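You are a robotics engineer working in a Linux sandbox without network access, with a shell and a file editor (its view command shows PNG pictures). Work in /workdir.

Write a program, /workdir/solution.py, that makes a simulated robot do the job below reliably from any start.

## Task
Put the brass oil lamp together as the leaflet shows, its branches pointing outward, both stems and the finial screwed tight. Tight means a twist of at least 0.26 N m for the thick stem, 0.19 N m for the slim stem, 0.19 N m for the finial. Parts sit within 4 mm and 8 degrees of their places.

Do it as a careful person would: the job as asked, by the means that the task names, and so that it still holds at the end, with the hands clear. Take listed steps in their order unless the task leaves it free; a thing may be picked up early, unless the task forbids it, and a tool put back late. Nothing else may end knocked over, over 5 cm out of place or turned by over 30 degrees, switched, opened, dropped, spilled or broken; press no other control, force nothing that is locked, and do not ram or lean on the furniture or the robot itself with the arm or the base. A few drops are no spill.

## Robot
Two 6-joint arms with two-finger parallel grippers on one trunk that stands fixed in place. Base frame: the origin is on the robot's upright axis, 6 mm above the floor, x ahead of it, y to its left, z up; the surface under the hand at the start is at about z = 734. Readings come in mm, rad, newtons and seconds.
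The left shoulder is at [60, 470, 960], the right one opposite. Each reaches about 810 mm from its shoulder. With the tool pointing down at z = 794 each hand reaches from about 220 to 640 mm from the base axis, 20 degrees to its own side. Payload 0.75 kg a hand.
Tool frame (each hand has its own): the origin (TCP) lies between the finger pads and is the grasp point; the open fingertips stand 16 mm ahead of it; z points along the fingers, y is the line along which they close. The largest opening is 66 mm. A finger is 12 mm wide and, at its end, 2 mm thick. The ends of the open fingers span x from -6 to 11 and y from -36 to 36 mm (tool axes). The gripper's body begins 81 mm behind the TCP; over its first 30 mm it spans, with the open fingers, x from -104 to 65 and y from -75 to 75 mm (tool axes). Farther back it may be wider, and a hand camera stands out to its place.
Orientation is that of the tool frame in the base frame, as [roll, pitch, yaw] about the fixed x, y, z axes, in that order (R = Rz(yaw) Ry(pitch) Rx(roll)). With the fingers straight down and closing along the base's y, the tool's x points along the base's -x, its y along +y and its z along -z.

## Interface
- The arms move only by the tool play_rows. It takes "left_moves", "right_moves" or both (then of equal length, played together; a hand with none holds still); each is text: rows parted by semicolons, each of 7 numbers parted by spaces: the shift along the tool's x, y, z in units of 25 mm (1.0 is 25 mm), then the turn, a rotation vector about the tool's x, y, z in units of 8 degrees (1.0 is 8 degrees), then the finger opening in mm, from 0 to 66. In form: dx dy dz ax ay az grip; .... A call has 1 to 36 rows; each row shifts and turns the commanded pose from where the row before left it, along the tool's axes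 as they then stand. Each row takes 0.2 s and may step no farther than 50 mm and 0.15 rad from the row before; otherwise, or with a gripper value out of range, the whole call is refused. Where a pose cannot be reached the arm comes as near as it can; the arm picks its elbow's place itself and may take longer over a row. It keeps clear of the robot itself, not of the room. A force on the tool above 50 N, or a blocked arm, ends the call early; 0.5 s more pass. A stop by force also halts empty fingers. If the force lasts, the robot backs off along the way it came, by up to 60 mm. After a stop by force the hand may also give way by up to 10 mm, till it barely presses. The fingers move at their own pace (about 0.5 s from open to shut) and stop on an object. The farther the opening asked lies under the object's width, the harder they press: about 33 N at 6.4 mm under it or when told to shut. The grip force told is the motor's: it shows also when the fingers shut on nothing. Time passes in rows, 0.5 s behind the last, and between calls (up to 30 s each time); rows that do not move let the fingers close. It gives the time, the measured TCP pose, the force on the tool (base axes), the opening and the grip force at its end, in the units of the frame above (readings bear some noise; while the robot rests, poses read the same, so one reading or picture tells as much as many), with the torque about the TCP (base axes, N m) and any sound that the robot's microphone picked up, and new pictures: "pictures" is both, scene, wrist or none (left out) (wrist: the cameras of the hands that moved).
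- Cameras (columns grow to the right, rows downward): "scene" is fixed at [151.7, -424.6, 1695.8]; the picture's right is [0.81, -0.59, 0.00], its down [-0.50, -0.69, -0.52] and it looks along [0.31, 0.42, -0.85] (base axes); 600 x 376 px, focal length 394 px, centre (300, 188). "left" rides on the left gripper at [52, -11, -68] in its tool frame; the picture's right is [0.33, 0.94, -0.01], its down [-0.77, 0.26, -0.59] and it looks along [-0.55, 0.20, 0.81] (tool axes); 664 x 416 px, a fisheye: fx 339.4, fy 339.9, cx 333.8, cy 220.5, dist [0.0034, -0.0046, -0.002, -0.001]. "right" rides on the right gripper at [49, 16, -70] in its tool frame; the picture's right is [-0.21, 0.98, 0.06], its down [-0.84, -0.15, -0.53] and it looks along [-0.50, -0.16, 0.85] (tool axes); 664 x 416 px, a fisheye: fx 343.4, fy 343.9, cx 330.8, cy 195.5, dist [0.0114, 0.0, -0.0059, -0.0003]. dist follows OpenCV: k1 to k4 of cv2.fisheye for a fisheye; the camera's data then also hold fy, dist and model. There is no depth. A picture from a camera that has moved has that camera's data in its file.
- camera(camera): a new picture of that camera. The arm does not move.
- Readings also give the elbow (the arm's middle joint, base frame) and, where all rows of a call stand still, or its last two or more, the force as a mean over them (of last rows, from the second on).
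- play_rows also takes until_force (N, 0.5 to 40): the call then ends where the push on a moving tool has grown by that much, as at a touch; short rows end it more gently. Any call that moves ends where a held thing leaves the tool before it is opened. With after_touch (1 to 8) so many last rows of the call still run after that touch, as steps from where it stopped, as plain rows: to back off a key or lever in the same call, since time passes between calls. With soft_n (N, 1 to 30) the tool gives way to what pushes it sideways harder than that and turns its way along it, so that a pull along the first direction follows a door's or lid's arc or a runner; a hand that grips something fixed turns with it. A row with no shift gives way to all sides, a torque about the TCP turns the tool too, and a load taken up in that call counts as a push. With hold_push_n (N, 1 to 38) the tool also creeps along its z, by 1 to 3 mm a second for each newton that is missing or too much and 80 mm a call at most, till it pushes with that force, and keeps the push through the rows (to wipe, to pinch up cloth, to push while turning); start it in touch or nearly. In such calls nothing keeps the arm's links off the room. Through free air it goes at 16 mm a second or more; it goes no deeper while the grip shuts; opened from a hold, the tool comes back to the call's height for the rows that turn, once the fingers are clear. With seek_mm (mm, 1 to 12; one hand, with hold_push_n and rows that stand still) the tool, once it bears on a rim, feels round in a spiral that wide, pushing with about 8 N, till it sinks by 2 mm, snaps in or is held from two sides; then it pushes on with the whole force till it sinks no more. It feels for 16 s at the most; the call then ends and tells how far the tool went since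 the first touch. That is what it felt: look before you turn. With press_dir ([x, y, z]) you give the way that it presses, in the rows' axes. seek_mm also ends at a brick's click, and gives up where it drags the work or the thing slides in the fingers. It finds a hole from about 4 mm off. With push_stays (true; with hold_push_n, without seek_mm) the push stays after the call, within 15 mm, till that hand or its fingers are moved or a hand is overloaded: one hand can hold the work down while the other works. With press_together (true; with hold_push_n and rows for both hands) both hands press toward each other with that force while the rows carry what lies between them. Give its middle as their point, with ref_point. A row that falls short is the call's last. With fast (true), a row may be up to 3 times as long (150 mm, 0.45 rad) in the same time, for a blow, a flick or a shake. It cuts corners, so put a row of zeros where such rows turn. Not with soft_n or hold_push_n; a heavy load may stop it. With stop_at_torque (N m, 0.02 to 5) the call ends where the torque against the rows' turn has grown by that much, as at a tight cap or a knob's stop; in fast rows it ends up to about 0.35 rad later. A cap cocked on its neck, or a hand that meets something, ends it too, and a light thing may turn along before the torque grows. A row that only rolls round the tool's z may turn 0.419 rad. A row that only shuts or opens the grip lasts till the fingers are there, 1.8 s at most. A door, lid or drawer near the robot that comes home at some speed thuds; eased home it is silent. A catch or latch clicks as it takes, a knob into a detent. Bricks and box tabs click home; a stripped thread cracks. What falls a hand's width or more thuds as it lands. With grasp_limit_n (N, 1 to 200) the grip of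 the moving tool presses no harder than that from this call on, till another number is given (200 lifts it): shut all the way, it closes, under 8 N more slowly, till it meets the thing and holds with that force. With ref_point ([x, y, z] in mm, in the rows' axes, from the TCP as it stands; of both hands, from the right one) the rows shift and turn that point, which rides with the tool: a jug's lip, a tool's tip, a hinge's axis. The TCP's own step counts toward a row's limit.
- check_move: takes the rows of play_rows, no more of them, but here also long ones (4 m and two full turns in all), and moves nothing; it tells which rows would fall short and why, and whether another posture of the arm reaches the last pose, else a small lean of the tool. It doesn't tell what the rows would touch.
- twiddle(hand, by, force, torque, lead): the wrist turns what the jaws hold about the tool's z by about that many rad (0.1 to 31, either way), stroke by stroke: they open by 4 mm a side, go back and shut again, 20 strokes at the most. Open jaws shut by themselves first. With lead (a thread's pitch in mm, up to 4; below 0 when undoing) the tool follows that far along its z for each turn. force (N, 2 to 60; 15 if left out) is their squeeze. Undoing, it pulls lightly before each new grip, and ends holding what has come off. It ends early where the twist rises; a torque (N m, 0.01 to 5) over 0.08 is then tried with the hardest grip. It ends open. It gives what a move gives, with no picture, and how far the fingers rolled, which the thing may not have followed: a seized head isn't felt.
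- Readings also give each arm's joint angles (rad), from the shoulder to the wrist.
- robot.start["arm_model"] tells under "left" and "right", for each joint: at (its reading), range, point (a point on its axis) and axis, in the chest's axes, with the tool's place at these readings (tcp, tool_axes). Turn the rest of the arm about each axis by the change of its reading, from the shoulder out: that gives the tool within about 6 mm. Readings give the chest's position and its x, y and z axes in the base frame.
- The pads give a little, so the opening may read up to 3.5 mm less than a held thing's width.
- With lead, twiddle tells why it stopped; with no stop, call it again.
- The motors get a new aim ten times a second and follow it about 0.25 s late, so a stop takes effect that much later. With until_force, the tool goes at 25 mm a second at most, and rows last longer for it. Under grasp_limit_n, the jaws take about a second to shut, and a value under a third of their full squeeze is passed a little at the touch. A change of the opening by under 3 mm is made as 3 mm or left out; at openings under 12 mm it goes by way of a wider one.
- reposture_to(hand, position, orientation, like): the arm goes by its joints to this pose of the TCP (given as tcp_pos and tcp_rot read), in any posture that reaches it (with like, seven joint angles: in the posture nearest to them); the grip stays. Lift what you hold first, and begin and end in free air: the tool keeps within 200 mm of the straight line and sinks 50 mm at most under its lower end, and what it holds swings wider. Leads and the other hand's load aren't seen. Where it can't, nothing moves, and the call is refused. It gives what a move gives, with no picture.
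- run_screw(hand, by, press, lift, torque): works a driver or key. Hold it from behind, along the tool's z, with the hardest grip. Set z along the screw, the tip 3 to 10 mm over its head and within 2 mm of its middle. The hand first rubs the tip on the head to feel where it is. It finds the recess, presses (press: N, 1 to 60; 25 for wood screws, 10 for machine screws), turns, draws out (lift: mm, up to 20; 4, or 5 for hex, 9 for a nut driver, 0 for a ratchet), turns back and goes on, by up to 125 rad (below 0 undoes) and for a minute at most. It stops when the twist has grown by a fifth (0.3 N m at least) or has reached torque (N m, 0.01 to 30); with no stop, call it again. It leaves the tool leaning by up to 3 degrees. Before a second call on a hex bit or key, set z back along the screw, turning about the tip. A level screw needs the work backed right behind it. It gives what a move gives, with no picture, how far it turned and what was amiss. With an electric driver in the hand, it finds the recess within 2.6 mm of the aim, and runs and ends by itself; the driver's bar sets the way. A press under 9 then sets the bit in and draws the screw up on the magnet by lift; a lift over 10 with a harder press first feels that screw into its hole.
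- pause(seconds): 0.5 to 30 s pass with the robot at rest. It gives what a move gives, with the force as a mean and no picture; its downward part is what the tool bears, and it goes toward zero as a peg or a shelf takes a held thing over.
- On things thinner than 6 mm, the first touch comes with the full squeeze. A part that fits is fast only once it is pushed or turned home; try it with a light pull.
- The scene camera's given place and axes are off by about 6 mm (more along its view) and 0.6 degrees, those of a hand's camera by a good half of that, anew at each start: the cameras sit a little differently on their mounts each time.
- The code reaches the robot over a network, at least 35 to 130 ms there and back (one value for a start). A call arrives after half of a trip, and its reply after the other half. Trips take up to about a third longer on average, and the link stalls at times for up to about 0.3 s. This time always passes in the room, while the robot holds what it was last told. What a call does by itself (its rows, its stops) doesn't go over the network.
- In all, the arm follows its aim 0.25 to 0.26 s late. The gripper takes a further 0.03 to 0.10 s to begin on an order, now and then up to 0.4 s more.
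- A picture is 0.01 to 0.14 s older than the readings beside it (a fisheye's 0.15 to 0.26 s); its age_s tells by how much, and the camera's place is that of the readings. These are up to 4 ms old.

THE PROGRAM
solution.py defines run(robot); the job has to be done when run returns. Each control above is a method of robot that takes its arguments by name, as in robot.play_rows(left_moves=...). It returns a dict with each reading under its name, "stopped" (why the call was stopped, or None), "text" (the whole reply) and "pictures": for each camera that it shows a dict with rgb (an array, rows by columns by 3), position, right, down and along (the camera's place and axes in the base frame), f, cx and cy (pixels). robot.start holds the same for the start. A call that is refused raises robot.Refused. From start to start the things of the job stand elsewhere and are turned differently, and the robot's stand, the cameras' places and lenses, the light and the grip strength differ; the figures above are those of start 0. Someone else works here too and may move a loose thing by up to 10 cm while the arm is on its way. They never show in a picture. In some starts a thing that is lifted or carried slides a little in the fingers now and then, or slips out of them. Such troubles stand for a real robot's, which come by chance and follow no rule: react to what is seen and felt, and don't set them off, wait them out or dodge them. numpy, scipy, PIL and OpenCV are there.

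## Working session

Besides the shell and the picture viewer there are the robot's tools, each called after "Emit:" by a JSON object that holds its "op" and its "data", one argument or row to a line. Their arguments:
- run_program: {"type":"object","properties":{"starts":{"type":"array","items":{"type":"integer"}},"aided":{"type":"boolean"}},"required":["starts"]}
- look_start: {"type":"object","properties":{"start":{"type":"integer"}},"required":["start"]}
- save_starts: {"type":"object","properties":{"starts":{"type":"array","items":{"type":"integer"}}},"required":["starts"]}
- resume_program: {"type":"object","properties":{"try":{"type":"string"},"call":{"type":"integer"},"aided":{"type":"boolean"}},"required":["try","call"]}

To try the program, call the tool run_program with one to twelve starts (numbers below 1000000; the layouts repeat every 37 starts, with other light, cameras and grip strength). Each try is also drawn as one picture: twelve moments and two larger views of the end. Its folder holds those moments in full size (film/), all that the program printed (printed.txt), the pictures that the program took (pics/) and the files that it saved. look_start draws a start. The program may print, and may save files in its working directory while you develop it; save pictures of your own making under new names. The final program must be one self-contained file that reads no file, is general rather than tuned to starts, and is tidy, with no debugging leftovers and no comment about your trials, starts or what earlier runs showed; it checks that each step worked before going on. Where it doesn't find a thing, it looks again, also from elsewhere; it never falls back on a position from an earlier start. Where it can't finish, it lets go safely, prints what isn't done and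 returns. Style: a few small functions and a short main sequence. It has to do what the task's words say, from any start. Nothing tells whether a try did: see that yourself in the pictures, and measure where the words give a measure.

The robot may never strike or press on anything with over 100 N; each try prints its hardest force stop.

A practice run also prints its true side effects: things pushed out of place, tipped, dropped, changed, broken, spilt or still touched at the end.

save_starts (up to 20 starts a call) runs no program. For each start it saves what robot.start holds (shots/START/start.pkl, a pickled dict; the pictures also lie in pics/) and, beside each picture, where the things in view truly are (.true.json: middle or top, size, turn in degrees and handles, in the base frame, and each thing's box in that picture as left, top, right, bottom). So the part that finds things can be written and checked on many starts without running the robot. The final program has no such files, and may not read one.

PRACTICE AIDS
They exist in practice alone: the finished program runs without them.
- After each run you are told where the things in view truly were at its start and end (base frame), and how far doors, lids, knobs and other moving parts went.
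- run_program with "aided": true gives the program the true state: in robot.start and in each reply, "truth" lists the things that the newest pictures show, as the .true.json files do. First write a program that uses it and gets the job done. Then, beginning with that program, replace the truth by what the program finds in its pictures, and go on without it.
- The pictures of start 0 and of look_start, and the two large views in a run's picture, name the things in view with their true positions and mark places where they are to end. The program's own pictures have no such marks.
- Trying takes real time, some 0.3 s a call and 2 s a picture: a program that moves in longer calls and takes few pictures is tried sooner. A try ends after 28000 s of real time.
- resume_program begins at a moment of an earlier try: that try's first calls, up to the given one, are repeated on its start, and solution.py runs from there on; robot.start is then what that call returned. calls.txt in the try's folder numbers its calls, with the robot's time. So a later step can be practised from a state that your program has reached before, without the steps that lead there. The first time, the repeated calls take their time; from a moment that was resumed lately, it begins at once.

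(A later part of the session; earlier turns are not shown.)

```bash
cd /workdir && cat src/l_lamp.py
```

```text
# ---------------------------------------------------------------- building the lamp


def drag(world, arm, target):
    """Slides the held part over the table, which bears its weight, and leaves it there."""
    held, arm.held = arm.held, None
    try:
        for _ in range(3):
            arm.slide(shift((target - arm.tool[:3, 3]) * [1, 1, 0]) @ arm.forward(arm.goal), 8, free=False)
    finally:
        arm.held = held
        let_go(world, arm, OPEN)


def place_foot(world):
    """Slides the foot, which is too heavy to lift, to where both arms can work on it."""
    search(world, 'foot')
    foot = world.loose('foot')[0]
    world.site = lamp_spot(world, foot) if world.site is None else world.site
    arm = world.nearest(world.site + (foot.middle - world.site) / 2)
    park(world, world.other(arm))
    views = examine(world, arm, foot)
    way = (world.site - foot.middle) * [1, 1, 0]
    if norm(way) < 14 + 4 * world.doubt:
        world.lamp.append(foot)
        return foot
    options = grasps(foot.shape).ravel()
    ends = np.array([foot.pose, shift(way) @ foot.pose])[:, None] @ options.pose
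    costs = access(world, arm, ends, options.opening, 2).sum(0) + np.nan_to_num(np.ptp(arm.inverse(ends), axis=0)).sum(-1)
    options = best_first(options, costs - 2 * np.abs(ends[0, :, :3, 1] @ unit(way)))
    if not len(options):
        raise Trouble('the foot cannot be grasped')
    seize(world, arm, foot, options[0], views)
    drag(world, arm, arm.tool[:3, 3] + way)


def sight(world, arm, seat, views):
    """Measures the lamp and the held part together, and tells whether the views show the one and the other."""
    views = [*views, snap(world, arm)]
    part = arm.carried()
    measure(world, views, [seat.carrier], ([part], arm.tool, IN_HAND))
    debug('  in hand', to_twist(inv(arm.tool) @ part.pose @ inv(arm.held.pose)), 'off', to_twist(inv(seat.home(part)) @ part.pose)[:5], 'like %.2f %.2f' % tuple(likeness(p, views, [part, *world.parts]) for p in (part, seat.carrier)), 'lamp', world.lamp[0].pose[:3, 3])  # DEV
    keep_fit(world, views, part)  # DEV
    seen = likeness(part, views, world.parts) >= 0
    if seen:
        arm.held.pose = inv(arm.tool) @ part.pose
    return max(likeness(mounted, views, [part, *world.parts]) for mounted in world.lamp) > 0.2, seen


def aim(world, arm, seat, home):
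    """Holds a part over its seat while the other hand's camera watches from the side, and tells the tool's pose that seats it."""
    helper = world.other(arm)
    arm.slide(shift((seat.depth + 18) * Z + 8 * seat.outward) @ home, 8)
    lamp_seen, part_seen = sight(world, arm, seat, watch(world, helper, seat, arm.carried(), 2))
    if not lamp_seen:
        spot_lamp(world, watch(world, helper, seat, seat.carrier, 2))
        raise Trouble('the lamp is not where it was')
    home = seat.home(arm.carried()) @ inv(arm.held.pose)
    if not part_seen or np.isinf(access(world, arm, home[None], arm.width + 4, 3)):
        raise Trouble(f'the {seat.name} has shifted in the hand')
    return home


def lower(arm, seat, home):
    """Lowers the held part onto its seat. A thread that catches may stop the arm with its jerk."""
    shape = arm.held.shape
    try:
        arm.slide(shift((seat.depth + 12) * Z) @ home, 3)
        arm.creep(shift((seat.depth - 1) * Z) @ home, apply(arm.held.pose, shape.skin[:, 2].min() * Z))
        arm.sink(seat.depth, 3)
        debug('  sunk', (arm.tool - home)[:3, 3], 'lean %.0f' % np.degrees(np.arccos(-0.9999 * home[2, 2])))  # DEV
        for push in 7, 10:
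            *aside, left = (arm.tool - home)[:3, 3]
            if shape.name not in TIGHT and 1.5 < left < seat.depth - 2 and np.hypot(*aside) < seat.leeway:
                arm.wiggle(left, push)
                debug('  wiggled', (arm.tool - home)[:3, 3])  # DEV
    except Trouble:
        if arm.has_lost_hold:
            raise
        arm.give_way()


def is_home(arm, seat, home):
    """Whether the held part is on its seat or on the start of its thread, which for the finial is the stud's very tip."""
    seen, felt = (arm.carried().pose - seat.pose)[:3, 3], (arm.tool - home)[:3, 3]
    height = (seen[2] + felt[2]) / 2
    if max(norm(seen[:2]), norm(felt[:2])) > seat.leeway or height < -4:
        return False
    if seat.name not in TIGHT:
        return height < 3
    return height < seat.depth + 4 and (seat.name != 'finial' and height < 0.7 * seat.depth or arm.is_fast())


def insert(world, arm):
    """Brings the held part onto a free seat, and returns that."""
    seats, tools, costs = seat_options(world, arm, arm.held.shape, hold(arm), 2)
    best = np.unravel_index(costs.argmin(), costs.shape)
    seat, home = seats[best[0]], tools[best]
    come_to(world, arm, shift((seat.depth + 20) * Z) @ home, unit(Z + 3 * seat.outward), 20)
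    for attempt in range(4):
        home = shift(world.chance.normal(0, 0.4 * attempt, 3) * [1, 1, 0]) @ aim(world, arm, seat, home)
        lower(arm, seat, home)
        sight(world, arm, seat, [snap(world, world.other(arm))])
        if is_home(arm, seat, home):
            return seat
        arm.slide(shift((seat.depth + 20 - (arm.tool - home)[2, 3]) * Z) @ arm.tool, 8)
    raise Trouble(f'the {seat.name} does not go onto its seat')


def inspect(world, part):
    """Tells how high a part of the lamp sits over its seat. If it is not there, it counts as loose again."""
    arm, seat, views = world.builder, part.seat, []
    park(world, world.other(arm))
    for count in 2, 1:
        part.pose = seat.home(part)
        views = watch(world, arm, seat, part, count, views)
        spot_lamp(world, views)
        measure(world, views, [seat.carrier], ([part], part.pose, ANYWHERE / 2))
        off, score = to_twist(inv(seat.home(part)) @ part.pose), likeness(part, views, world.parts)
        debug('  inspect', part.name, off, round(score, 2), 'lamp', world.lamp[0].pose[:3, 3])  # DEV
        keep_fit(world, views)  # DEV
        if score > 0.1 and norm(off[:2]) < 3.5 and norm(off[3:5]) < 0.14 and off[2] < 3 + seat.depth * (part.name in TIGHT):
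            part.pose = seat.home(part)
            return off[2]
    world.lamp.remove(part)
    raise Trouble(f'the {part.name} does not sit on its seat')


def grip_upright(world, part, roll):
    """Closes the nearer hand from above on a part of the lamp, its wrist rolled about so far."""
    arm, table = world.builder, grasps(part.shape)
    options = table[:, table.cost[0].argmin()].copy()
    options.pose, options.opening = shift(3 * Z) @ options.pose, OPEN
    grasp = options[np.abs(arm.inverse(part.pose @ options.pose)[:, 5] * arm.signs[5] - roll).argmin()]
    park(world, world.other(arm))
    come_to(world, arm, part.pose @ grasp.pose, Z, 60)
    close_on(world, arm, part, grasp)
    return arm, (part.pose @ grasp.pose)[2, 3]


def tighten(arm, needed, idle):
    """Turns on, pressing the lamp onto the table so that it stays behind, and tells whether the torque was reached."""
    torques = []
    for push in 4, 10, 18, 10:
        arm.twist(0.15, push)
        torques.append(np.mean([arm.twist(0.02, push) for _ in range(4)]) - idle)
        debug('  tighten', push, round(torques[-1], 2), round(idle, 2))  # DEV
        if not 0.1 < torques[-1] < needed + 0.09:
            break
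    return max(torques) > needed


def screw(world, part):
    """Screws a part of the lamp down in strokes until it is tight."""
    arm, height = grip_upright(world, part, -ROLL_RANGE)
    width, torques = arm.width, [0.1] * 3
    for _ in range(18):
        places = []
        while arm.roll < ROLL_RANGE - 0.5:
            torques.append(arm.twist(0.6, 3))
            places.append(arm.tool[:3, 3])
            if torques[-1] > np.median(torques) + 0.13 and arm.roll < ROLL_RANGE - 0.5:
                debug('  stroke', np.array(torques[-len(places):]))  # DEV
                if tighten(arm, TIGHT[part.name], np.median(torques)):
                    return let_go(world, arm, OPEN)
        debug('  stroke', np.array(torques[-len(places):]), np.mean(places, 0), np.ptp(places, axis=0), arm.width)  # DEV
        axis = np.array([*np.mean(places, 0)[:2], height])
        arm.give_way()
        arm.jaws(OPEN)
        arm.slide(frame(axis + 12 * Z, -Z, arm.tool[:3, 1]))
        arm.twist(-ROLL_RANGE - arm.roll, free=True)
        arm.creep(frame(axis, -Z, arm.tool[:3, 1]), step=3)
        arm.jaws(0)
        if abs(arm.width - width) > 3:
            raise Trouble(f'the {part.name} has left its stud')
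    raise Trouble(f'the {part.name} does not get tight')


def turn_lamp(world):
    """Turns the lamp by its slim stem if the hub's sockets lie awkwardly for the arm."""
    arm, hub, stem = world.builder, *world.lamp[3:]
    angle = (np.pi / 4 - socket_bearing(world, hub.pose)) % (np.pi / 2)
    if abs(angle - np.pi / 4) < 0.35:
        grip_upright(world, stem, 0)
        arm.twist(angle)
        let_go(world, arm, OPEN)
        for part in world.lamp:
            part.pose = shift(stem.middle) @ turn(2, -angle) @ shift(-stem.middle) @ part.pose
        spot_lamp(world, watch(world, arm, hub.seat, hub, 2))
        debug('  turned', round(angle, 2), np.arctan2(*((hub.middle - arm.shoulder) @ hub.pose[:3, :2])[::-1]) % (np.pi / 2))  # DEV


def can_seat(world, arm, name):
    return arm.held.name == name and len(seatable(world, arm, arm.held.shape, hold(arm), 2))


def mount(world, name):
    """Takes a part to its seat and returns it or, if it can't get there as it is held, takes it to a better place."""
    if world.lamp[-1].name == 'slim stem' and not world.doubt:
        turn_lamp(world)
    arm = fetch(world, name)
    for _ in range(2):
        if arm.held.name == name and not can_seat(world, arm, name) and (plan := plan_handover(world, arm, arm.held.shape, hold(arm))):
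            arm = hand_over(world, arm, *plan[1:])
    if not can_seat(world, arm, name):
        return set_down(world, arm)
    seat = insert(world, arm)
    part = let_go(world, arm, arm.grasp.opening)
    part.seat = seat
    world.lamp.append(part)
    return part


def secure(world, part):
    """Makes sure that a part sits on its seat, and screws it tight if it has a thread."""
    if part.seat:
        inspect(world, part)
    if part.name in TIGHT:
        screw(world, part)
        if inspect(world, part) > 2.5:
            raise Trouble(f'the {part.name} is not down yet')


def free_hands(world):
    """After a trouble, sets down what the hands still hold and notes where they lost something."""
    for arm in sorted(world.arms, key=lambda arm: bool(arm.held)):
        if arm.has_lost_hold:
            world.lost.append(arm.tool[:3, 3])
            arm.held = None
        if arm.held:
            retreat(world, arm, Z)
            set_down(world, arm)
        elif arm.grip < OPEN:
            let_go(world, arm, min(arm.width + 12, OPEN))
        elif clearance(world, arm, arm.q) < 12:
            retreat(world, arm, -arm.tool[:3, 2])


def put_in_place(world, name, part=None):
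    """Does one step of the leaflet, anew after each trouble, and tells whether it worked."""
    for attempt in range(14):
        world.doubt = attempt // 2
        checkpoint(world, name)  # DEV
        try:
            free_hands(world)
            if part not in world.lamp:
                part = place_foot(world) if name == 'foot' else mount(world, name)
            if part in world.lamp:
                secure(world, part)
                return True
        except (Trouble, ValueError) as trouble:
            print(f'{name}: {trouble}; trying again')
            on_trouble(world)  # DEV
    return False


LEAFLET = ['foot', 'drip dish', 'thick stem', 'hub', 'slim stem', *['branch'] * 4, *['cup'] * 4, 'spouted dish', 'finial']


def build(world):
    for step, name in enumerate(LEAFLET):
        if not put_in_place(world, name):
            return print('Not done:', ', '.join(LEAFLET[step:]))
    if not all(put_in_place(world, 'cup', part) for part in list(world.lamp) if part.name == 'cup'):
        print('Not done: a cup has come off again')


def clear_hands(world):
    for _ in range(3):
        try:
            free_hands(world)
            return [park(world, arm) for arm in world.arms]
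        except Trouble as trouble:
            print(f'The hands are not clear yet: {trouble}')


def run(robot):
    world = find_bench(robot)
    if world is None:
        return print('Not done:', ', '.join(LEAFLET))
    build(world)
    clear_hands(world)
```

```bash
cd /workdir && cat src/b_arm.py src/j_watch.py
```

```text
# ---------------------------------------------------------------- the arms

JOINT_AXES = (2, 1, 1, 2, 1, 2)
LINKS = ((0, 0, 0), (0, 0, 0), (59.55, 0, 300), (0, 0, 200), (0, 0, 100), (0, 0, 199.7))
JOINT_LOW = np.array([-1.75, -1.0, 0.36, -2.3, 0.2, -2.95])
JOINT_HIGH = np.array([1.75, 1.19, 2.7, 2.3, 2.14, 2.95])
PARK = np.array([0, 0, 1.7, 0, 1.4, 0])
OPEN = 66
PLAY = np.array([3.5, 10, 6, 2, 2, 5]) * 1e-3
SOFTNESS = 1e-3 / np.array([100, 265, 227, 70, 70, 10])
SAG = np.array([0, 2.7, 2.1, 8, 8, 30]) * 1e-6
LINK_WEIGHTS = ((1, (20, 0, 200), 7.8), (2, (0, 0, 120), 3.9), (3, (0, 0, 50), 3.9),
                (4, (0, 0, 50), 2.0), (5, (-10, 0, -100), 5.9))


class Kinematics:
    """One arm's links, with the errors of its joint readings, base and camera mount."""

    def __init__(self, name):
        self.name = name
        side = -1 if name == 'left' else 1
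        self.signs = np.array([side, 1, 1, side, 1, side])
        self.shoulder = np.array([60, -470 * side, 960.0])
        self.set_errors(np.zeros(18))

    def set_errors(self, errors):
        self.errors = errors
        self.base = shift(self.shoulder) @ from_twist(errors[12:])

    def frames(self, q, true=True):
        T = self.base if true else shift(self.shoulder)
        q = (q + self.errors[:6] * true) * self.signs
        out = []
        for k in range(6):
            step = turn(JOINT_AXES[k], q[..., k])
            step[..., :3, 3] = LINKS[k]
            T = T @ step
            out.append(T)
        return out

    def forward(self, q, true=True):
        return self.frames(q, true)[-1]

    def inverse(self, T, true=True):
        """Joint readings for tool poses; NaN beyond the reach."""
        T = inv(self.base if true else shift(self.shoulder)) @ T
        wrist = T[..., :3, 3] - LINKS[5][2] * T[..., :3, 2]
        upper, lower, crook = np.hypot(59.55, 300), 300, np.arctan2(59.55, 300)
        with np.errstate(invalid='ignore'):
            bend = np.arccos((norm(wrist) ** 2 - upper ** 2 - lower ** 2) / (2 * upper * lower))
        yaw = np.arctan2(wrist[..., 1], wrist[..., 0])
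        lift = np.arccos(wrist[..., 2] / norm(wrist)) - crook
        lift = lift - np.arctan2(lower * np.sin(bend), upper + lower * np.cos(bend))
        M = turn(1, -lift - bend - crook) @ turn(2, -yaw) @ T
        twist, pitch = np.arctan2(M[..., 1, 2], M[..., 0, 2]), np.arccos(np.clip(M[..., 2, 2], -1, 1))
        M = turn(1, -pitch) @ turn(2, -twist) @ M
        q = np.stack([yaw, lift, bend + crook, twist, pitch, np.arctan2(M[..., 1, 0], M[..., 0, 0])], -1)
        return q * self.signs - self.errors[:6] * true

    def jacobian(self, q, link=5, point=(0, 0, 0)):
        """Shift and turn of a point on a link for each joint's turn: (..., joint, 6)."""
        frames = self.frames(q)
        at = apply(frames[link], point)
        rows = []
        for k, T in enumerate(frames):
            axis = T[..., :3, JOINT_AXES[k]] * self.signs[k] * (k <= link)
            rows.append(np.concatenate([np.cross(axis, at - T[..., :3, 3]), axis], -1))
        return np.stack(rows, -2)


def in_range(q, slack=0):
    return ((q > JOINT_LOW - slack) & (q < JOINT_HIGH + slack)).all(-1)


class Arm(Kinematics):
    """Drives one soft arm, aiming ahead of its sag, its load and its joints' friction."""

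    def __init__(self, name, robot):
        super().__init__(name)
        self.robot = robot
        self.read(robot.start)
        picture = robot.start['pictures'][name]
        self.lens, self.told_mount = Lens(picture), inv(self.told) @ camera_pose(picture)
        self.grip, self.held, self.grasp = OPEN, None, None
        self.lean = np.zeros(6)
        self.relax()

    def read(self, reply):
        get = lambda key: reply[f'{self.name}_{key}']
        self.told = pose(Rotation.from_euler('xyz', get('tcp_rot')).as_matrix(), get('tcp_pos'))
        coarse, fine = np.delete(get('joint angles'), 2), self.inverse(self.told, False)
        self.q = fine if np.abs(fine - coarse).max() < 0.01 else coarse
        self.width, self.torque = get('gripper_width'), np.array(get('wrist_torque'))
        return reply

    @property
    def tool(self):
        return self.forward(self.q)

    @property
    def mount(self):
        return self.told_mount @ from_twist(self.errors[6:12])

    @property
    def has_lost_hold(self):
        return self.held and self.width < self.grasp.width - 3

    def carried(self):
        """The held part, placed in the room."""
        return Part(self.held.shape, self.tool @ self.held.pose)

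    def lead(self, q, push=0.0):
        """How far the joints' aim has to lie from q for the arm to stay there and push down."""
        weight = sum(w * self.jacobian(q, link, at)[..., 2] for link, at, w in LINK_WEIGHTS)
        load = self.held.shape.weight if self.held else 0
        return SAG * weight + SOFTNESS * self.jacobian(q)[..., 2] * (load - push)

    def relax(self):
        """In free air the readings show where the aim is."""
        self.goal = self.q
        self.aim = self.q + self.lead(self.q) + PLAY * self.lean

    def play(self, aims, **options):
        poses = self.forward(np.vstack([self.aim, aims]), False)
        poses = np.concatenate([poses[:1], *(between(A, B, 48, 0.145) for A, B in zip(poses, poses[1:]))])
        steps = to_twist(inv(poses[:-1]) @ poses[1:]) / np.repeat([25, np.radians(8)], 3)
        rows = [' '.join(f'{v:.5f}' for v in (*step, self.grip)) for step in steps]
        self.aim = aims[-1]
        for first in range(0, len(rows), 36):
            moves = {self.name + '_moves': ';'.join(rows[first:first + 36])}
            try:
                reply = self.read(self.robot.play_rows(**moves, **options))
            except self.robot.Refused as refusal:
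                self.relax()
                raise Trouble(f'a move was refused ({refusal})')
            if reply['stopped'] or 'out of reach' in reply['text']:
                self.goal = self.aim = self.q
                raise Trouble(reply['stopped'] or 'out of reach')

    def follow(self, path, push=0.0, free=True, rest=1, **options):
        path = np.array(path)
        if np.isnan(path).any():
            raise Trouble('out of reach')
        aims = path + self.lead(path, np.reshape(push, (-1, 1)))
        for aim, q in zip(aims, path):
            self.lean = np.clip(self.lean + (q - self.goal) / 0.0015, -1, 1)
            self.goal = q
            aim += PLAY * self.lean
        self.play(np.vstack([aims] + [aims[-1]] * rest), **options)
        if free and norm((self.tool - self.forward(self.goal))[:3, 3]) > 30:
            self.give_way()
            self.relax()
            raise Trouble('the arm is held up')
        if free:
            self.relax()

    def give_way(self):
        """Stays where the arm is, without pressing on anything."""
        self.goal, self.lean = self.q, np.zeros(6)
        self.follow([self.goal], free=False)

    def go(self, *waypoints):
        path, last = [], self.goal
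        for q in waypoints:
            probe = self.forward(np.linspace(last, q, 13))
            steps = to_twist(inv(probe[:-1]) @ probe[1:])
            count = 12 * max(norm(steps[:, :3]).max() / 35, norm(steps[:, 3:]).max() / 0.115)
            path.extend(np.linspace(last, q, int(count) + 2)[1:])
            last = q
        self.follow(path)

    def slide(self, T, step=15, **options):
        self.follow(self.inverse(between(self.forward(self.goal), T, step)), **options)

    def jaws(self, width, **options):
        self.grip = width
        self.play(np.array([self.aim] * 2), **options)

    def picture(self):
        self.read(self.robot.pause(seconds=0.5))
        return View(self, self.robot.camera(camera=self.name)['pictures'][self.name])

    def creep(self, T, point=(0, 0, 0), step=2.5):
        """Goes on to T in short steps; the wrist keeps a point of the tool on its line."""
        start, target = apply(self.tool, point), apply(T, point)
        way = -Z if abs(unit(target - start)[2]) > 0.93 else T[:3, 2]
        count = max(1, int(round((target - start) @ way / step)))
        trace = []  # DEV
        for left in range(count, 0, -1):
            miss = target - apply(self.tool, point)
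            trace.append(-miss)  # DEV
            goal = self.inverse(shift(way * (miss @ way) / left) @ self.forward(self.goal))
            across = np.eye(3) - np.outer(way, way)
            levers = across @ self.jacobian(self.q, point=point)[3:5, :3].T
            gain = max(0.45, 0.9 - 0.2 * (count - left))
            goal[3:5] += gain * np.linalg.solve(levers.T @ levers + 1000 * np.eye(2), levers.T @ miss)
            self.lean[np.abs(goal - self.goal) < 2e-4] = 0
            self.follow([goal], free=False, rest=0)
        debug('   creep', ' '.join('%.1f,%.1f,%.1f' % tuple(e) for e in trace[-1:] + [apply(self.tool, point) - target]))  # DEV

    def sink(self, depth, push):
        """Lowers the tool by a depth or till it is held up, and then lets what is under it bear its load and a push."""
        for _ in range(count := int(max(depth, 0) / 4) + 1):
            self.slide(shift(-depth / count * Z) @ self.forward(self.goal), free=False, rest=0)
            if (self.tool - self.forward(self.goal))[2, 3] > 4:
                break
        self.follow([self.goal], self.held.shape.weight + push, free=False)

    def wiggle(self, depth, push):
        """Pushes the held part down while rocking it, so that it doesn't stay wedged."""
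        angles, sizes = 0.8 * np.arange(18), 0.04 * np.sin(np.linspace(0, np.pi, 18))
        rocked = turn(0, sizes * np.cos(angles)) @ turn(1, sizes * np.sin(angles)) @ turn(2, sizes * np.sin(0.6 * angles))
        path = self.inverse(shift(-np.linspace(0, depth * Z, 18)) @ self.carried().pose @ rocked @ inv(self.held.pose))
        self.follow(path, self.held.shape.weight + push, free=False)

    def is_fast(self):
        """Turns the held part in a little, and tells whether it then withstands a light pull."""
        self.give_way()
        self.slide(self.carried().pose @ turn(2, -0.2) @ inv(self.held.pose), push=3, free=False)
        self.give_way()
        height, self.lean = self.tool[2, 3], np.clip(self.jacobian(self.q)[:, 2] / 50, -1, 1)
        self.follow([self.goal], -5, free=False)
        fast = self.tool[2, 3] < height + 2.5
        debug('  pulled', round(self.tool[2, 3] - height, 1))  # DEV
        self.give_way()
        return fast

    @property
    def roll(self):
        return self.goal[5] * self.signs[5]

    def twist(self, angle, push=0.0, free=False, rest=0):
        """Rolls the tool about its z, and tells the torque against that."""
        turned = self.goal + [0, 0, 0, 0, 0, angle * self.signs[5]]
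        self.follow(np.linspace(self.goal, turned, int(abs(angle) / 0.11) + 2)[1:], push, free, rest)
        return -self.torque @ self.told[:3, 2]
# ---------------------------------------------------------------- keeping track of the parts

# Joint poses from which a hand's camera sees its half of the table from many sides.
SURVEY = np.array([
    (0.4, -0.1, 2.2, 0.1, 1.1, 0.0), (0.6, -0.3, 2.3, -0.3, 0.9, 0.8), (0.9, 0.8, 0.7, 0.2, 1.7, 1.0),
    (1.0, 0.9, 0.7, -0.5, 1.2, 2.7), (-0.1, 0.8, 0.9, 0.7, 1.8, 1.7), (0.1, 0.7, 1.1, 0.9, 1.8, 0.3),
    (0.3, 0.8, 1.0, -0.7, 1.8, -1.9), (0.6, 0.8, 0.9, -0.9, 1.6, -2.7), (0.8, 0.6, 1.0, -0.4, 1.1, -2.5),
    (0.5, 0.5, 1.4, 0.0, 0.7, -2.2), (0.4, 0.0, 2.1, 0.3, 0.9, -1.5)])
OUTER_SURVEY = np.array([(0.3, -0.1, 2.2, -0.5, 0.6, -1.5), (0, 0.6, 1.1, 0.2, 1.7, -2.7), (0, 0.6, 1.2, 0.7, 1.3, 2.4)])
IN_HAND = np.array([3, 1.5, 3, 0.03, 0.1, 0.04])
ON_TABLE = np.array([5, 5, 2, 0.006, 0.006, 0.15])
ON_SEAT = np.array([0.5, 0.6, 0.5, 0.03, 0.02, 0.02])
SEEN = 0.45


def tour(arm, poses, lift):
    for q in poses:
        arm.go(q + [0, -lift, lift, 0, 0, 0])
        yield arm.picture()


def scan(arm, lift):
    """Views of an arm's half of the table, the last ones from as far out as its board leaves room for."""
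    views = list(tour(arm, SURVEY, lift))
    arm.lens.learn_colours(views)
    _, y, _ = spot_board([view.classify() for view in views])
    views += [view.classify() for view in tour(arm, OUTER_SURVEY - [np.clip((abs(y) - 160) / 500, 0, 0.5), 0, 0, 0, 0, 0], lift)]
    arm.go(PARK)
    return views


def survey(arms, lift):
    """Looks over the table with both hands, calibrates the arms on it and finds the parts."""
    for arm in arms:
        arm.set_errors(np.zeros(18))
        arm.go(PARK)
    views = [view for arm in arms for view in scan(arm, lift)]
    bench, matched = calibrate(arms, views)
    debug('bench', bench, matched)  # DEV
    if matched < 0.2:
        raise Trouble('the boards were not found')
    for view in views:
        view.place()
    world = World(arms, bench, views)
    for view in views:
        world.screen(view)
        keep_view(world, view)  # DEV
    recognise(world, views, [200, -720], [800, 720])
    return world


def find_bench(robot):
    arms = [Arm(name, robot) for name in ('left', 'right')]
    for lift in 0, 0.12, 0.24:
        try:
            return survey(arms, lift)
        except (Trouble, ValueError) as trouble:
            print(f'{trouble}; looking again from higher up')


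def skin_of(*parts):
    return np.vstack([apply(part.pose, part.shape.balls[:12, :3]) for part in parts])


def forget_gone(world, views):
    """Drops the loose parts that the views show not to be in their place."""
    for part in world.loose():
        near = [view for view in views if view.share(part) > 0.7 and norm(view.eye - part.middle) < 300]
        if len(near) > 1 and likeness(part, near, world.parts) < 0.2 and refit(part, near, world.parts) < 0.35:
            debug('  gone', part)  # DEV
            world.parts.remove(part)


def comb(world, spot):
    """Looks at a spot from all sides and brings the world up to date around it."""
    arm = world.nearest(spot)
    park(world, world.other(arm))
    points = [*spot[:2], world.height + 30] + apply(turn(2, circle(8)), 40 * X)
    views = look_around(world, arm, points, 6, world.loose(), distances=(210, 280))
    forget_gone(world, views)
    recognise(world, views, spot[:2] - 170, spot[:2] + 170)


def search(world, name):
    """Looks for missing parts where one was lost and where stray brass showed, and for a needed one all over the table."""
    hints, world.hints = world.hints, world.hints[:0]
    while len(hints) and len(world.lost) < 5:
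        world.lost.insert(0, hints[::4][(cdist(hints[::4], hints) < 30).sum(1).argmax()])
        hints = hints[norm(hints - world.lost[0]) > 110]
    while world.lost and world.missing():
        comb(world, world.lost.pop())
    world.lost = []
    for spot in grid([380, 580], [0, -230, 230, -460, 460], [world.height]):
        if not world.loose(name):
            comb(world, spot)
    if not world.loose(name):
        raise Trouble(f'no {name} is to be seen')


def confirm(world, part, views):
    """Fits a loose part to close views, and forgets it if they don't all show it."""
    score = refit(part, views, world.parts)
    if part.name == 'branch':
        twin = Part(part.shape, part.pose @ shift(world.scale * np.array([73, 0, 5])) @ turn(1, np.pi))
        twin_score = refit(twin, views, set(world.parts) - {part})
        score, part.pose = (twin_score, twin.pose) if twin_score > score else (score, part.pose)
    elif part.pose[2, 2] > 0.997:
        part.pose = frame(part.middle, Z, part.pose[:3, 1]) @ shift(-part.shape.middle)
    debug('  confirm', part, round(score, 2), round(likeness(part, views[-1:], world.parts), 2))  # DEV
    if score < SEEN or likeness(part, views[-1:], world.parts) < -0.1:
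        world.parts.remove(part)
        world.lost.append(part.middle)
        raise Trouble(f'the {part.name} is not where it was')


def examine(world, arm, part):
    """Confirms a part in two close views, or in the best two of three."""
    agreement = lambda pair: refit(copy.copy(part), pair, set(world.parts) - {part})
    views = look_around(world, arm, skin_of(part), 2, [part])
    if agreement(views) < 0.7:
        views = max(itertools.combinations(look_around(world, arm, skin_of(part), 1, [part], views), 2), key=agreement)
    confirm(world, part, views)
    return views


def watch(world, arm, seat, part, count, taken=()):
    """Views from the side of a seat on the lamp and of the part that is meant for it."""
    points = np.vstack([skin_of(part), apply(seat.pose, grid([-6, 6], [-6, 6], [-8, 15]))])
    return look_around(world, arm, points, count, [seat.carrier, part], taken, slopes=(10, 22, 34), distances=(170, 215, 280))


def measure(world, views, rattling=(), *bodies):
    """Fits the lamp to views, and with it further bodies and those of some parts that have play in their seats."""
    foot, apart = world.lamp[0], [part for parts, *_ in bodies for part in parts]
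    foot.pose = frame(foot.pose[:3, 3], Z, foot.pose[:3, 1])
    lamp = [part for part in world.lamp if part not in apart]
    for part in lamp[1:]:
        part.pose = part.seat.home(part)
    settle([(lamp, foot.pose, ON_TABLE), *bodies], views, blurs=(4, 3, 2.4, 1.8, 1.3), most=60)
    own = [([part], part.pose, ON_SEAT) for part in rattling if part.name == 'branch']
    lamp = [part for part in lamp if all(part not in parts for parts, *_ in own)]
    settle([(lamp, foot.pose, ON_TABLE), *own, *bodies], views, blurs=(1.8, 1.3, 1, 0.7, 0.5, 0.5))


def move_lamp(world, views, moves, scores):
    move = moves[np.argmax(scores)]
    for part in world.lamp:
        part.pose = move @ part.pose
    measure(world, views)


def spot_lamp(world, views):
    """Shifts and turns the lamp to where the views show it."""
    column = world.lamp[:5]
    points = np.vstack([apply(part.pose, part.shape.skin[:60] - part.shape.normals[:60]) for part in column])
    steps = grid(*[np.arange(-112, 113, 4)] * 2, [0])
    marks = np.array([at(view.marks, view.project(steps[:, None] + points)) for view in views])
    move_lamp(world, views, shift(steps), np.minimum(marks, 3 * marks).mean((0, 2)) - norm(steps) / 1000)
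    turns = column[0].pose @ turn(2, np.linspace(-0.8, 0.8, 17)) @ inv(column[0].pose)
    lamps = [[Part(part.shape, T @ part.pose) for part in world.lamp] for T in turns]
    move_lamp(world, views, turns, [sum(likeness(part, views, lamp) for part in lamp if part.shape.symmetry < 5) for lamp in lamps])
```

```bash
cd /workdir && cat dev/fake.py dev/harness.py && cat src/h_motion.py src/k_hands.py
```

```text
"""Offline run of the whole plan with ideal execution: fake.py i j k"""
import sys; sys.path.insert(0,'/workdir/dev')
exec(open('/workdir/dev/lib.py').read())
import traceback
cv2.setNumThreads(1)
LOG=[]; N=[0,0]
def debug(*a): pass
def checkpoint(world,name): LOG.append('| '+name[:2]+':'); open(f'/workdir/tmp/fake_{I}_{len(world.lamp)}.pkl','wb').write(freeze(world))
def keep_view(*a): pass
keep_fit=keep_view
def on_trouble(world):
    if sum('TROUBLE' in l for l in LOG)>3: raise Trouble()
    LOG.append('TROUBLE<%s %s>'%(sys.exc_info()[1],[f.name for f in traceback.extract_tb(sys.exc_info()[2])][2:]))
def play(s,aims,**k): s.q=s.goal; s.aim=aims[-1]; s.width=max(s.grip,getattr(s,'w',0)); N[0]+=1; N[1]+=len(aims)*.2+.5
Arm.play=play
def sink(s,depth,push): s.slide(shift(-(depth-1)*Z)@s.tool)
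Arm.sink=sink
class V:
    def __init__(s,arm): s.arm=arm; s.eye=(arm.tool@arm.mount)[:3,3]; N[0]+=2; N[1]+=1.2
def snap(world,arm): return V(arm)
def confirm(world,part,views):
    if part.name!='branch' and part.pose[2,2]>.997: part.pose=frame(part.middle,Z,part.pose[:3,1])@shift(-part.shape.middle)
def measure(*a): pass
def settle(*a,**k): pass
def spot_lamp(*a): pass
def likeness(*a): return 1
def search(world,name):
    if not world.loose(name): raise Skip
class Skip(Exception): pass
def screw(world,part):
    arm,_=grip_upright(world,part,-ROLL_RANGE); arm.twist(4.7); arm.twist(-3); let_go(world,arm,OPEN)
_close=close_on
def close_on(world,arm,part,grasp):
    arm.w=grasp.width; _close(world,arm,part,grasp)
    b=arm_balls(arm,arm.q,grasp.opening); g=(world.distance(b[:,:3],[part])-b[:,3]).min()
    LOG.append(arm.name[0]+'%.0f'%np.degrees(np.arccos(-arm.tool[2,2]*.99999))+('@%.0f'%apply(grasp.pose,9*Z)[0] if part.name=='branch' else '@%.0f'%apply(grasp.pose,9*Z)[2] if part.name in TIGHT else '')+('!%.0f'%g if g<1 else ''))
_sd=set_down
def set_down(world,arm):
    _sd(world,arm); p=world.parts[-1]; LOG.append('S%.0f(%d,%d)'%(np.degrees(np.arccos(p.pose[2,2].clip(-1,1))),*p.middle[:2]))
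    if p.pose[2,2]>.97 and p.name!='branch': p.pose=shift(p.pose[:3,3]-Z*world.ground_distance(p.pose[None,:3,3]))
_ho=hand_over
def hand_over(world,g,m,t):
    LOG.append('H%.0f/%.0f'%(hand_gaps(g,hold(g)[0],world.other(g),t),m[2,3]-world.height)); return _ho(world,g,m,t)
_ins=insert
def insert(world,arm):
    s=_ins(world,arm); LOG.append('I%.0f'%np.degrees(np.arccos(-arm.tool[2,2]*.99999))); return s
_route=route; RS=[]
def old_route(world, arm, goal):
    ends, chance = np.array([arm.goal, goal]), np.random.default_rng(0)
    for k in range(300):
        detour = ends - [0, min(0.07 * k, 0.45), 0, 0, 0, 0]
        if k > 6: detour = detour + chance.random((2, 6)) * (detour[::-1] - detour) + chance.normal(0, 0.15 + k % 100 / 300, (2, 6))
        corners = [*np.clip(detour, JOINT_LOW, JOINT_HIGH)[:2 * k], goal]
        if way_is_free(world, arm, [arm.goal, *corners], 25 - k / 20): return corners,k
    return None,300
def route(world,arm,goal):
    t=time.time(); c=_route(world,arm,goal); t=time.time()-t
    if not c: LOG.append('noroute')
    if 'RS' in os.environ:
        o,k=old_route(world,arm,goal)
        if k>6: RS.append((k,int(length(arm.goal,*o)) if o else 0,int(length(arm.goal,*c)) if c else 0,round(t,1)))
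    return c
import os,atexit; atexit.register(lambda:RS and sys.stdout.write(f'{len(RS)} {np.mean(RS,0)} {[r for r in RS if r[0]>100 or not r[2]]}\n'))
def print(*a,**k): pass
for I in map(int,sys.argv[1:]):
    W=thaw(open(f'/workdir/tmp/world_{I}.pkl','rb').read()); W.site=None; t=time.time(); LOG.clear(); N[:]=0,0
    try:
        for name in LEAFLET:
            try:
                if not put_in_place(W,name): raise Trouble()
            except Skip: p=Part(W.shapes[name],free_seats(W,name)[0].pose); W.parts.append(p); W.lamp.append(p); LOG.append('-')
        for a in W.arms: park(W,a)
    except Trouble: LOG.append('FAILED')
    except Exception: LOG.append(traceback.format_exc()[-700:])
    sys.stdout.write(f'{I} d={[int(norm((W.lamp[0].middle-a.shoulder)[:2])) for a in W.arms] if W.lamp else 0} '+' '.join(LOG)+' n=%d sim=%.0f cpu=%.0fs\n'%(*N,time.time()-t)); sys.stdout.flush()
import time,traceback
np.set_printoptions(precision=2, suppress=True, linewidth=190)
import builtins
LOGF=open('log.txt','w',buffering=1); TRB=[]
def print(*a):
    builtins.print(*a,file=LOGF)
    if str(a[0]).startswith(('END','Not done','The hands')) or ' > ' in str(a[0]): builtins.print(*a)
    elif 'again' in str(a[0]) and len(TRB)<8: TRB.append(1); builtins.print(spy.n,a[0][:70].replace('; trying again',''))
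class Spy:
    def __init__(s, robot): s.r=robot; s.start=s.last=robot.start; s.Refused=robot.Refused; s.truth=robot.start.get('truth',[]); s.n=CALL0; s.k=0; s.seen=collections.Counter()
    def __getattr__(s, name):
        def call(**k):
            s.n+=1; r=getattr(s.r,name)(**k)
            if 'left_tcp_pos' in r: s.last=r
            odd=' | '.join(l for l in r['text'].split('\n') if not l.startswith(('left_','right_','chest','left joints','right joints','clock','stops so far','taken')))[:330]; key=''.join(c for c in odd if c.isalpha())[:60]; s.seen[key]+=1
            if odd and (r['stopped'] or 'sound' in odd or 'heard' in odd or 'out of reach' in odd or s.seen[key]<3): print('  >>',s.n,name,odd)
            if r.get('pictures'): s.truth=r.get('truth')
            return r
        return call
def debug(*a): print(spy.n,*a)
def keep_view(world,view):
    spy.k+=1; view.id=f'{spy.n}' if len(world.parts) else f's{spy.k}'
    open(f'v_{view.id}.pkl','wb').write(freeze((world,{k:view.__dict__[k] for k in ('arm','lens','q','width','told_mount','rgb','id')},spy.truth)))
def keep_fit(world,views,part=None):
    world.fitted=part; open(f'f_{spy.n}.pkl','wb').write(freeze((world,[v.id for v in views]))); world.fitted=None
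class Halt(Exception): pass
def checkpoint(world,name):
    open(f'c_{spy.n}.pkl','wb').write(freeze(world)); print(f'== {spy.n} {name} t={spy.last["clock"]:.0f} real={time.time()-T0:.0f}')
    if len(world.lamp)>=UNTIL: raise Halt
troubles=0
def on_trouble(world):
    global troubles
    troubles+=1; open(f't_{spy.n}.pkl','wb').write(freeze(world)); print('   at',spy.n,[f.name for f in traceback.extract_tb(sys.exc_info()[2])][1:])
    if troubles>=TROUBLES: raise Halt
def show(*names):
    for o in spy.truth or []:
        if any(n in o['name'] for n in names): print('   ',o['name'],o['centre'],o['yaw'],o['tilt'])
import sys
_run=run
def run(robot):
    global spy,T0
    spy=Spy(robot); T0=time.time()
    try:
        if not STATE: return _run(spy)
        world=thaw(base64.b64decode(STATE))
        if 'main' in globals(): return main(world)
        del LEAFLET[:len(world.lamp)]; build(world); clear_hands(world)
    except Halt: pass
    except Exception: print(' > '.join(f'{f.name}:{f.lineno}' for f in traceback.extract_tb(sys.exc_info()[2])),traceback.format_exc()[-330:])
    finally: print('END',spy.n,spy.last['clock'],round(time.time()-T0))
# ---------------------------------------------------------------- moving clear of things

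UPPER_ARM = np.array([(0, 0, 0, 78)] + [(0, 0, z, 46) for z in range(100, 300, 60)])
FOREARM = np.array([(0, 0, 0, 52)] + [(0, 0, z, 30) for z in range(60, 261, 40)])
JOINT_LEVERS = np.array([500, 450, 300, 150, 150, 60])


def arm_balls(arm, q, width, true=True):
    """The arm's balls, its fingers' last: (..., ball, 4)."""
    frames = arm.frames(q, true)
    palm = np.vstack([[*apply(arm.mount, -10 * Z), 17], PALM])
    return np.concatenate([move_balls(frames[1], UPPER_ARM), move_balls(frames[2], FOREARM),
                           move_balls(frames[5], palm), move_balls(frames[5], finger_balls(width))], -2)


def laden_balls(arm, q):
    balls = arm_balls(arm, q, arm.width)
    if arm.held:
        return np.concatenate([balls, move_balls(arm.forward(q) @ arm.held.pose, arm.held.shape.balls)], -2)
    return balls


def gaps_around(world, balls, others):
    """Each of an arm's balls' distance to the world and to other balls; below 0 where the hand meets its own arm."""
    limbs, palm = np.split(balls, len(UPPER_ARM) + len(FOREARM) + np.array([0, len(PALM) - 1]), -2)[:2]
    limbs, palm = limbs[..., None, :], palm[..., None, :, :]
    folded = (norm((limbs - palm)[..., :3]) < (1.15 * limbs + palm)[..., 3] - 1).any((-1, -2))
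    gaps = np.minimum(world.distance(balls[..., :3]), ball_distance(balls[..., :3], others)) - balls[..., 3]
    return np.where(folded[..., None], -20, gaps)


def told_gap(arm, q, other):
    """The gap between either arm's limbs and the other arm as the robot reckons it, going by its readings."""
    own, others, count = arm_balls(arm, q, OPEN, False), arm_balls(other, other.q, OPEN, False), len(UPPER_ARM) + len(FOREARM)
    pairs = (own[..., :count, :], others), (own[..., count:, :], others[:count])
    return np.minimum(*((ball_distance(balls[..., :3], facing) - balls[..., 3]).min(-1) for balls, facing in pairs))


def clearance(world, arm, q, aloof=0):
    """The room around the arm and its load; to be near the table counts as tight."""
    other, balls = world.other(arm), laden_balls(arm, q)
    gaps = gaps_around(world, balls, laden_balls(other, other.q) + [0, 0, 0, aloof])
    gaps = np.minimum(gaps, (balls[..., 2] - balls[..., 3] - world.height) / 3).min(-1)
    return np.minimum(gaps, told_gap(arm, q, other) - 20)


def way_is_free(world, arm, corners, room):
    path = np.vstack([np.linspace(a, b, int(np.abs(b - a) @ JOINT_LEVERS / 25) + 2) for a, b in zip(corners, corners[1:])])
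    gaps, gone = clearance(world, arm, path), np.r_[0, np.cumsum(np.abs(np.diff(path, axis=0)) @ JOINT_LEVERS)]
    needed = np.minimum(gaps[0] + room * gone / 300, gaps[-1] + room * (gone[-1] - gone) / 300) - 2
    return (gaps > np.minimum(needed, room)).all()


def length(*corners):
    return norm(np.diff(corners, axis=0) * JOINT_LEVERS).sum()


def ways_out(world, arm, q, toward, room):
    """Some roomy poses to which the arm gets straight from q."""
    chance = world.chance
    strays = chance.normal([0, -0.4, 0, 0, 0, 0], [0.3, 0.3, 0.4, 0.5, 0.4, 0.5], (200, 6)) * chance.uniform(0.3, 1, (200, 1))
    poses = np.clip(q + chance.random((200, 1)) * chance.random((200, 6)) * (toward - q) + strays, JOINT_LOW, JOINT_HIGH)
    poses = poses[clearance(world, arm, poses) > room]
    return itertools.islice((via for via in poses if way_is_free(world, arm, [q, via], room)), 10)


def detours(world, arm, ends, room):
    yield []
    yield from (np.maximum(ends - [0, lift, 0, 0, 0, 0], JOINT_LOW) for lift in (0.1, 0.2, 0.3, 0.45))
    pairs = itertools.product(ways_out(world, arm, *ends, room), ways_out(world, arm, *ends[::-1], room))
    yield from sorted(pairs, key=lambda pair: length(ends[0], *pair, ends[1]))


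def route(world, arm, goal):
    """Joint poses through which the arm gets to a goal without touching anything, or None."""
    for room in sorted({25 + 8 * world.doubt, 25, 12}, reverse=True):
        for detour in detours(world, arm, np.array([arm.goal, goal]), room):
            if way_is_free(world, arm, [arm.goal, *detour, goal], room):
                return [*detour, goal]


def travel(world, arm, goal):
    corners = None if np.isnan(goal).any() else route(world, arm, goal)
    if corners is None:
        raise Trouble('there is no free way')
    arm.go(*corners)


def park(world, arm):
    if np.abs(arm.q - PARK).max() > 0.15:
        if corners := route(world, arm, PARK):
            return arm.go(*corners)
        travel(world, world.other(arm), PARK)
        travel(world, arm, PARK)


def stand_off(world, arm, T, way, least=20):
    """The nearest pose on a line from T at which the hand has room."""
    poses = shift(np.arange(0, 160, 10)[:, None] * way) @ T
    q = arm.inverse(poses)
    count = max(1, np.cumprod(in_range(q, 0.015)).sum())
    gaps = clearance(world, arm, np.nan_to_num(q[:count]))
    gaps = gaps[:np.cumprod(gaps > np.minimum(np.maximum.accumulate(gaps) - 6, 4)).sum()]
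    return poses[(np.minimum(gaps, 15) + np.minimum(np.arange(len(gaps)) * 10, least)).argmax()]


def retreat(world, arm, way):
    arm.slide(stand_off(world, arm, arm.forward(arm.goal), way), 10)


def snap(world, arm):
    view = arm.picture()
    world.screen(view)
    keep_view(world, view)  # DEV
    return view


def hindrance(world, arm, eyes, points, focus):
    """For each eye, the share of the points that it sees through or against anything but the parts in focus."""
    rays, other = unit(points - eyes[:, None]), world.other(arm)
    along = np.linspace(points, eyes[:, None], 16)[1:]
    hidden = np.minimum(ball_distance(along, arm_balls(other, other.q, other.width)), world.ground_distance(along)).min(0) < 0
    for part in set(world.parts) - set(focus):
        hidden |= part.passing(eyes[:, None], rays) < 0
    return hidden.mean(1)


def look(world, arm, points, focus=(), taken=(), slopes=(45, 60, 80), distances=(160, 210, 280)):
    """A view of some points from a side that the views taken so far lack."""
    middle = points.mean(0)
    bearing, slope, distance = grid(circle(18), np.radians(slopes), distances).T
    sights = turn(2, bearing) @ turn(1, slope + np.pi / 2)
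    eyes = middle - distance[:, None] * sights[:, :3, 2]
    costs = distance / 100 + 4 * hindrance(world, arm, eyes, points, focus) + world.doubt * world.chance.random(len(eyes)) / 2
    costs = costs + sum(4 * (sights[:, :3, 2] @ unit(middle - view.eye)) ** 4 for view in taken)
    rolls = turn(2, circle(16)) @ turn(0, -0.28)
    cameras = (shift(eyes) @ sights)[:, None] @ rolls
    framed = at(arm.lens.opening(arm.mount, OPEN), arm.lens.project(apply(inv(cameras), points))).mean(-1)
    q = arm.inverse(cameras @ inv(arm.mount))
    costs = (costs[:, None] - 5 * framed + np.abs(q - arm.q) @ JOINT_LEVERS / 700)[in_range(q)]
    q = q[in_range(q)][np.argsort(costs)[:600]]
    for goal in q[clearance(world, arm, q, 20) > 18][:40:4]:
        corners = route(world, arm, goal)
        if corners:
            arm.go(*corners)
            return snap(world, arm)
    raise Trouble('there is no place to look from')


def look_around(world, arm, points, count, focus=(), taken=(), **options):
    views = list(taken)
    for _ in range(count):
        views.append(look(world, arm, points, focus, views, **options))
    return views
# ---------------------------------------------------------------- taking and leaving parts


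def come_to(world, arm, T, way, least):
    travel(world, arm, arm.inverse(stand_off(world, arm, T, way, least)))


def let_go(world, arm, opening):
    """Opens the hand, which leaves its part to the world, and draws it back."""
    part = arm.held and arm.carried()
    arm.held = None
    arm.give_way()
    arm.jaws(opening)
    world.parts += [part] if part else []
    retreat(world, arm, -arm.tool[:3, 2])
    arm.grip = OPEN
    return part


def close_on(world, arm, part, grasp):
    T, arm.grip = part.pose @ grasp.pose, grasp.opening
    arm.slide(T @ shift(-28 * Z), 8)
    arm.creep(T, 10 * Z, 4)
    arm.jaws(0)
    debug('  seize', arm.name, part, 'width', arm.width, round(grasp.width, 1), 'tool z', T[:3, 2], 'at', grasp.pose[:3, 3].round())  # DEV
    if not -3.5 < arm.width - grasp.width < 4.5:
        let_go(world, arm, grasp.opening)
        raise Trouble(f'the fingers missed the {part.name}')


def seize(world, arm, part, grasp, views):
    """Closes a hand on a part, after a last look that it is still there."""
    T = part.pose @ grasp.pose
    come_to(world, arm, T, -T[:3, 2], 60)
    confirm(world, part, [*views, snap(world, arm)])
    close_on(world, arm, part, grasp)
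    world.parts.remove(part)
    held = inv(arm.tool) @ part.pose
    arm.held = Part(part.shape, shift(-(held @ grasp.pose)[1, 3] * Y) @ held)
    arm.grasp = grasp.copy()
    arm.grasp.width = arm.width


def pick(world, arm, part, grasp, views):
    park(world, world.other(arm))
    seize(world, arm, part, grasp, views if views[0].arm is arm else examine(world, arm, part))
    retreat(world, arm, Z)


def set_down(world, arm):
    """Lowers the held part till it rests in a free place."""
    park(world, world.other(arm))
    rest = best_rest(world, arm, arm.carried(), hold(arm), 2)[2]
    if rest is None:
        raise Trouble(f'there is no place for the {arm.held.name}')
    come_to(world, arm, rest @ inv(arm.held.pose), Z, 30)
    part = arm.carried()
    settle([([part], arm.tool, IN_HAND / 2)], [snap(world, arm)])
    debug('  in hand', to_twist(inv(arm.tool) @ part.pose @ inv(arm.held.pose)))  # DEV
    arm.held.pose = inv(arm.tool) @ part.pose
    T = rest @ inv(arm.held.pose)
    arm.slide(shift(12 * Z) @ T, 8)
    arm.sink((arm.tool - T)[2, 3] + 1, 1)
    debug('  set down', (arm.tool - T)[:3, 3])  # DEV
    let_go(world, arm, arm.grasp.opening)


def hand_over(world, giver, meeting, grasp):
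    taker = world.other(giver)
    travel(world, giver, giver.inverse(meeting))
    part = giver.carried()
    world.parts.append(part)
    try:
        seize(world, taker, part, grasp, examine(world, taker, part))
    finally:
        world.parts = [other for other in world.parts if other is not part]
    giver.held = None
    let_go(world, giver, giver.grasp.opening)
    park(world, giver)
    return taker


def ways_to_take(world, part, squeeze_by):
    return {arm: found for arm in world.arms if len(found := pick_options(world, arm, part, squeeze_by))}


def in_the_way(world, wanted):
    """The loose parts that keep the hands from their best grasps on the wanted ones."""
    bare = copy.copy(world)
    for part in wanted:
        bare.parts = [*world.lamp, part]
        for arm, options in ways_to_take(bare, part, 3).items():
            balls = arm_balls(arm, arm.inverse(part.pose @ options[0].pose), options[0].opening)
            yield from (other for other in world.loose() if other is not part and (other.distance(balls[:, :3]) < balls[:, 3] + 8).any())


def fetch(world, name):
    """Picks up such a part, or else one that lies in its way, and tells the arm."""
    search(world, name)
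    wanted = world.loose(name)
    for parts, squeeze_by in (wanted, 0), (wanted, 3), (in_the_way(world, wanted), 3), (wanted, 6):
        ranked = [(min(found[0].cost for found in options.values()), part)
                  for part in parts if (options := ways_to_take(world, part, squeeze_by))]
        for _, part in sorted(ranked, key=lambda pair: pair[0]):
            arm = world.nearest(part.middle)
            park(world, world.other(arm))
            views = examine(world, arm, part)
            if plan := plan_pick(world, part, ways_to_take(world, part, squeeze_by), part.name == name):
                pick(world, plan[0], part, plan[1], views)
                return plan[0]
    raise Trouble(f'the {name} cannot be grasped')
```

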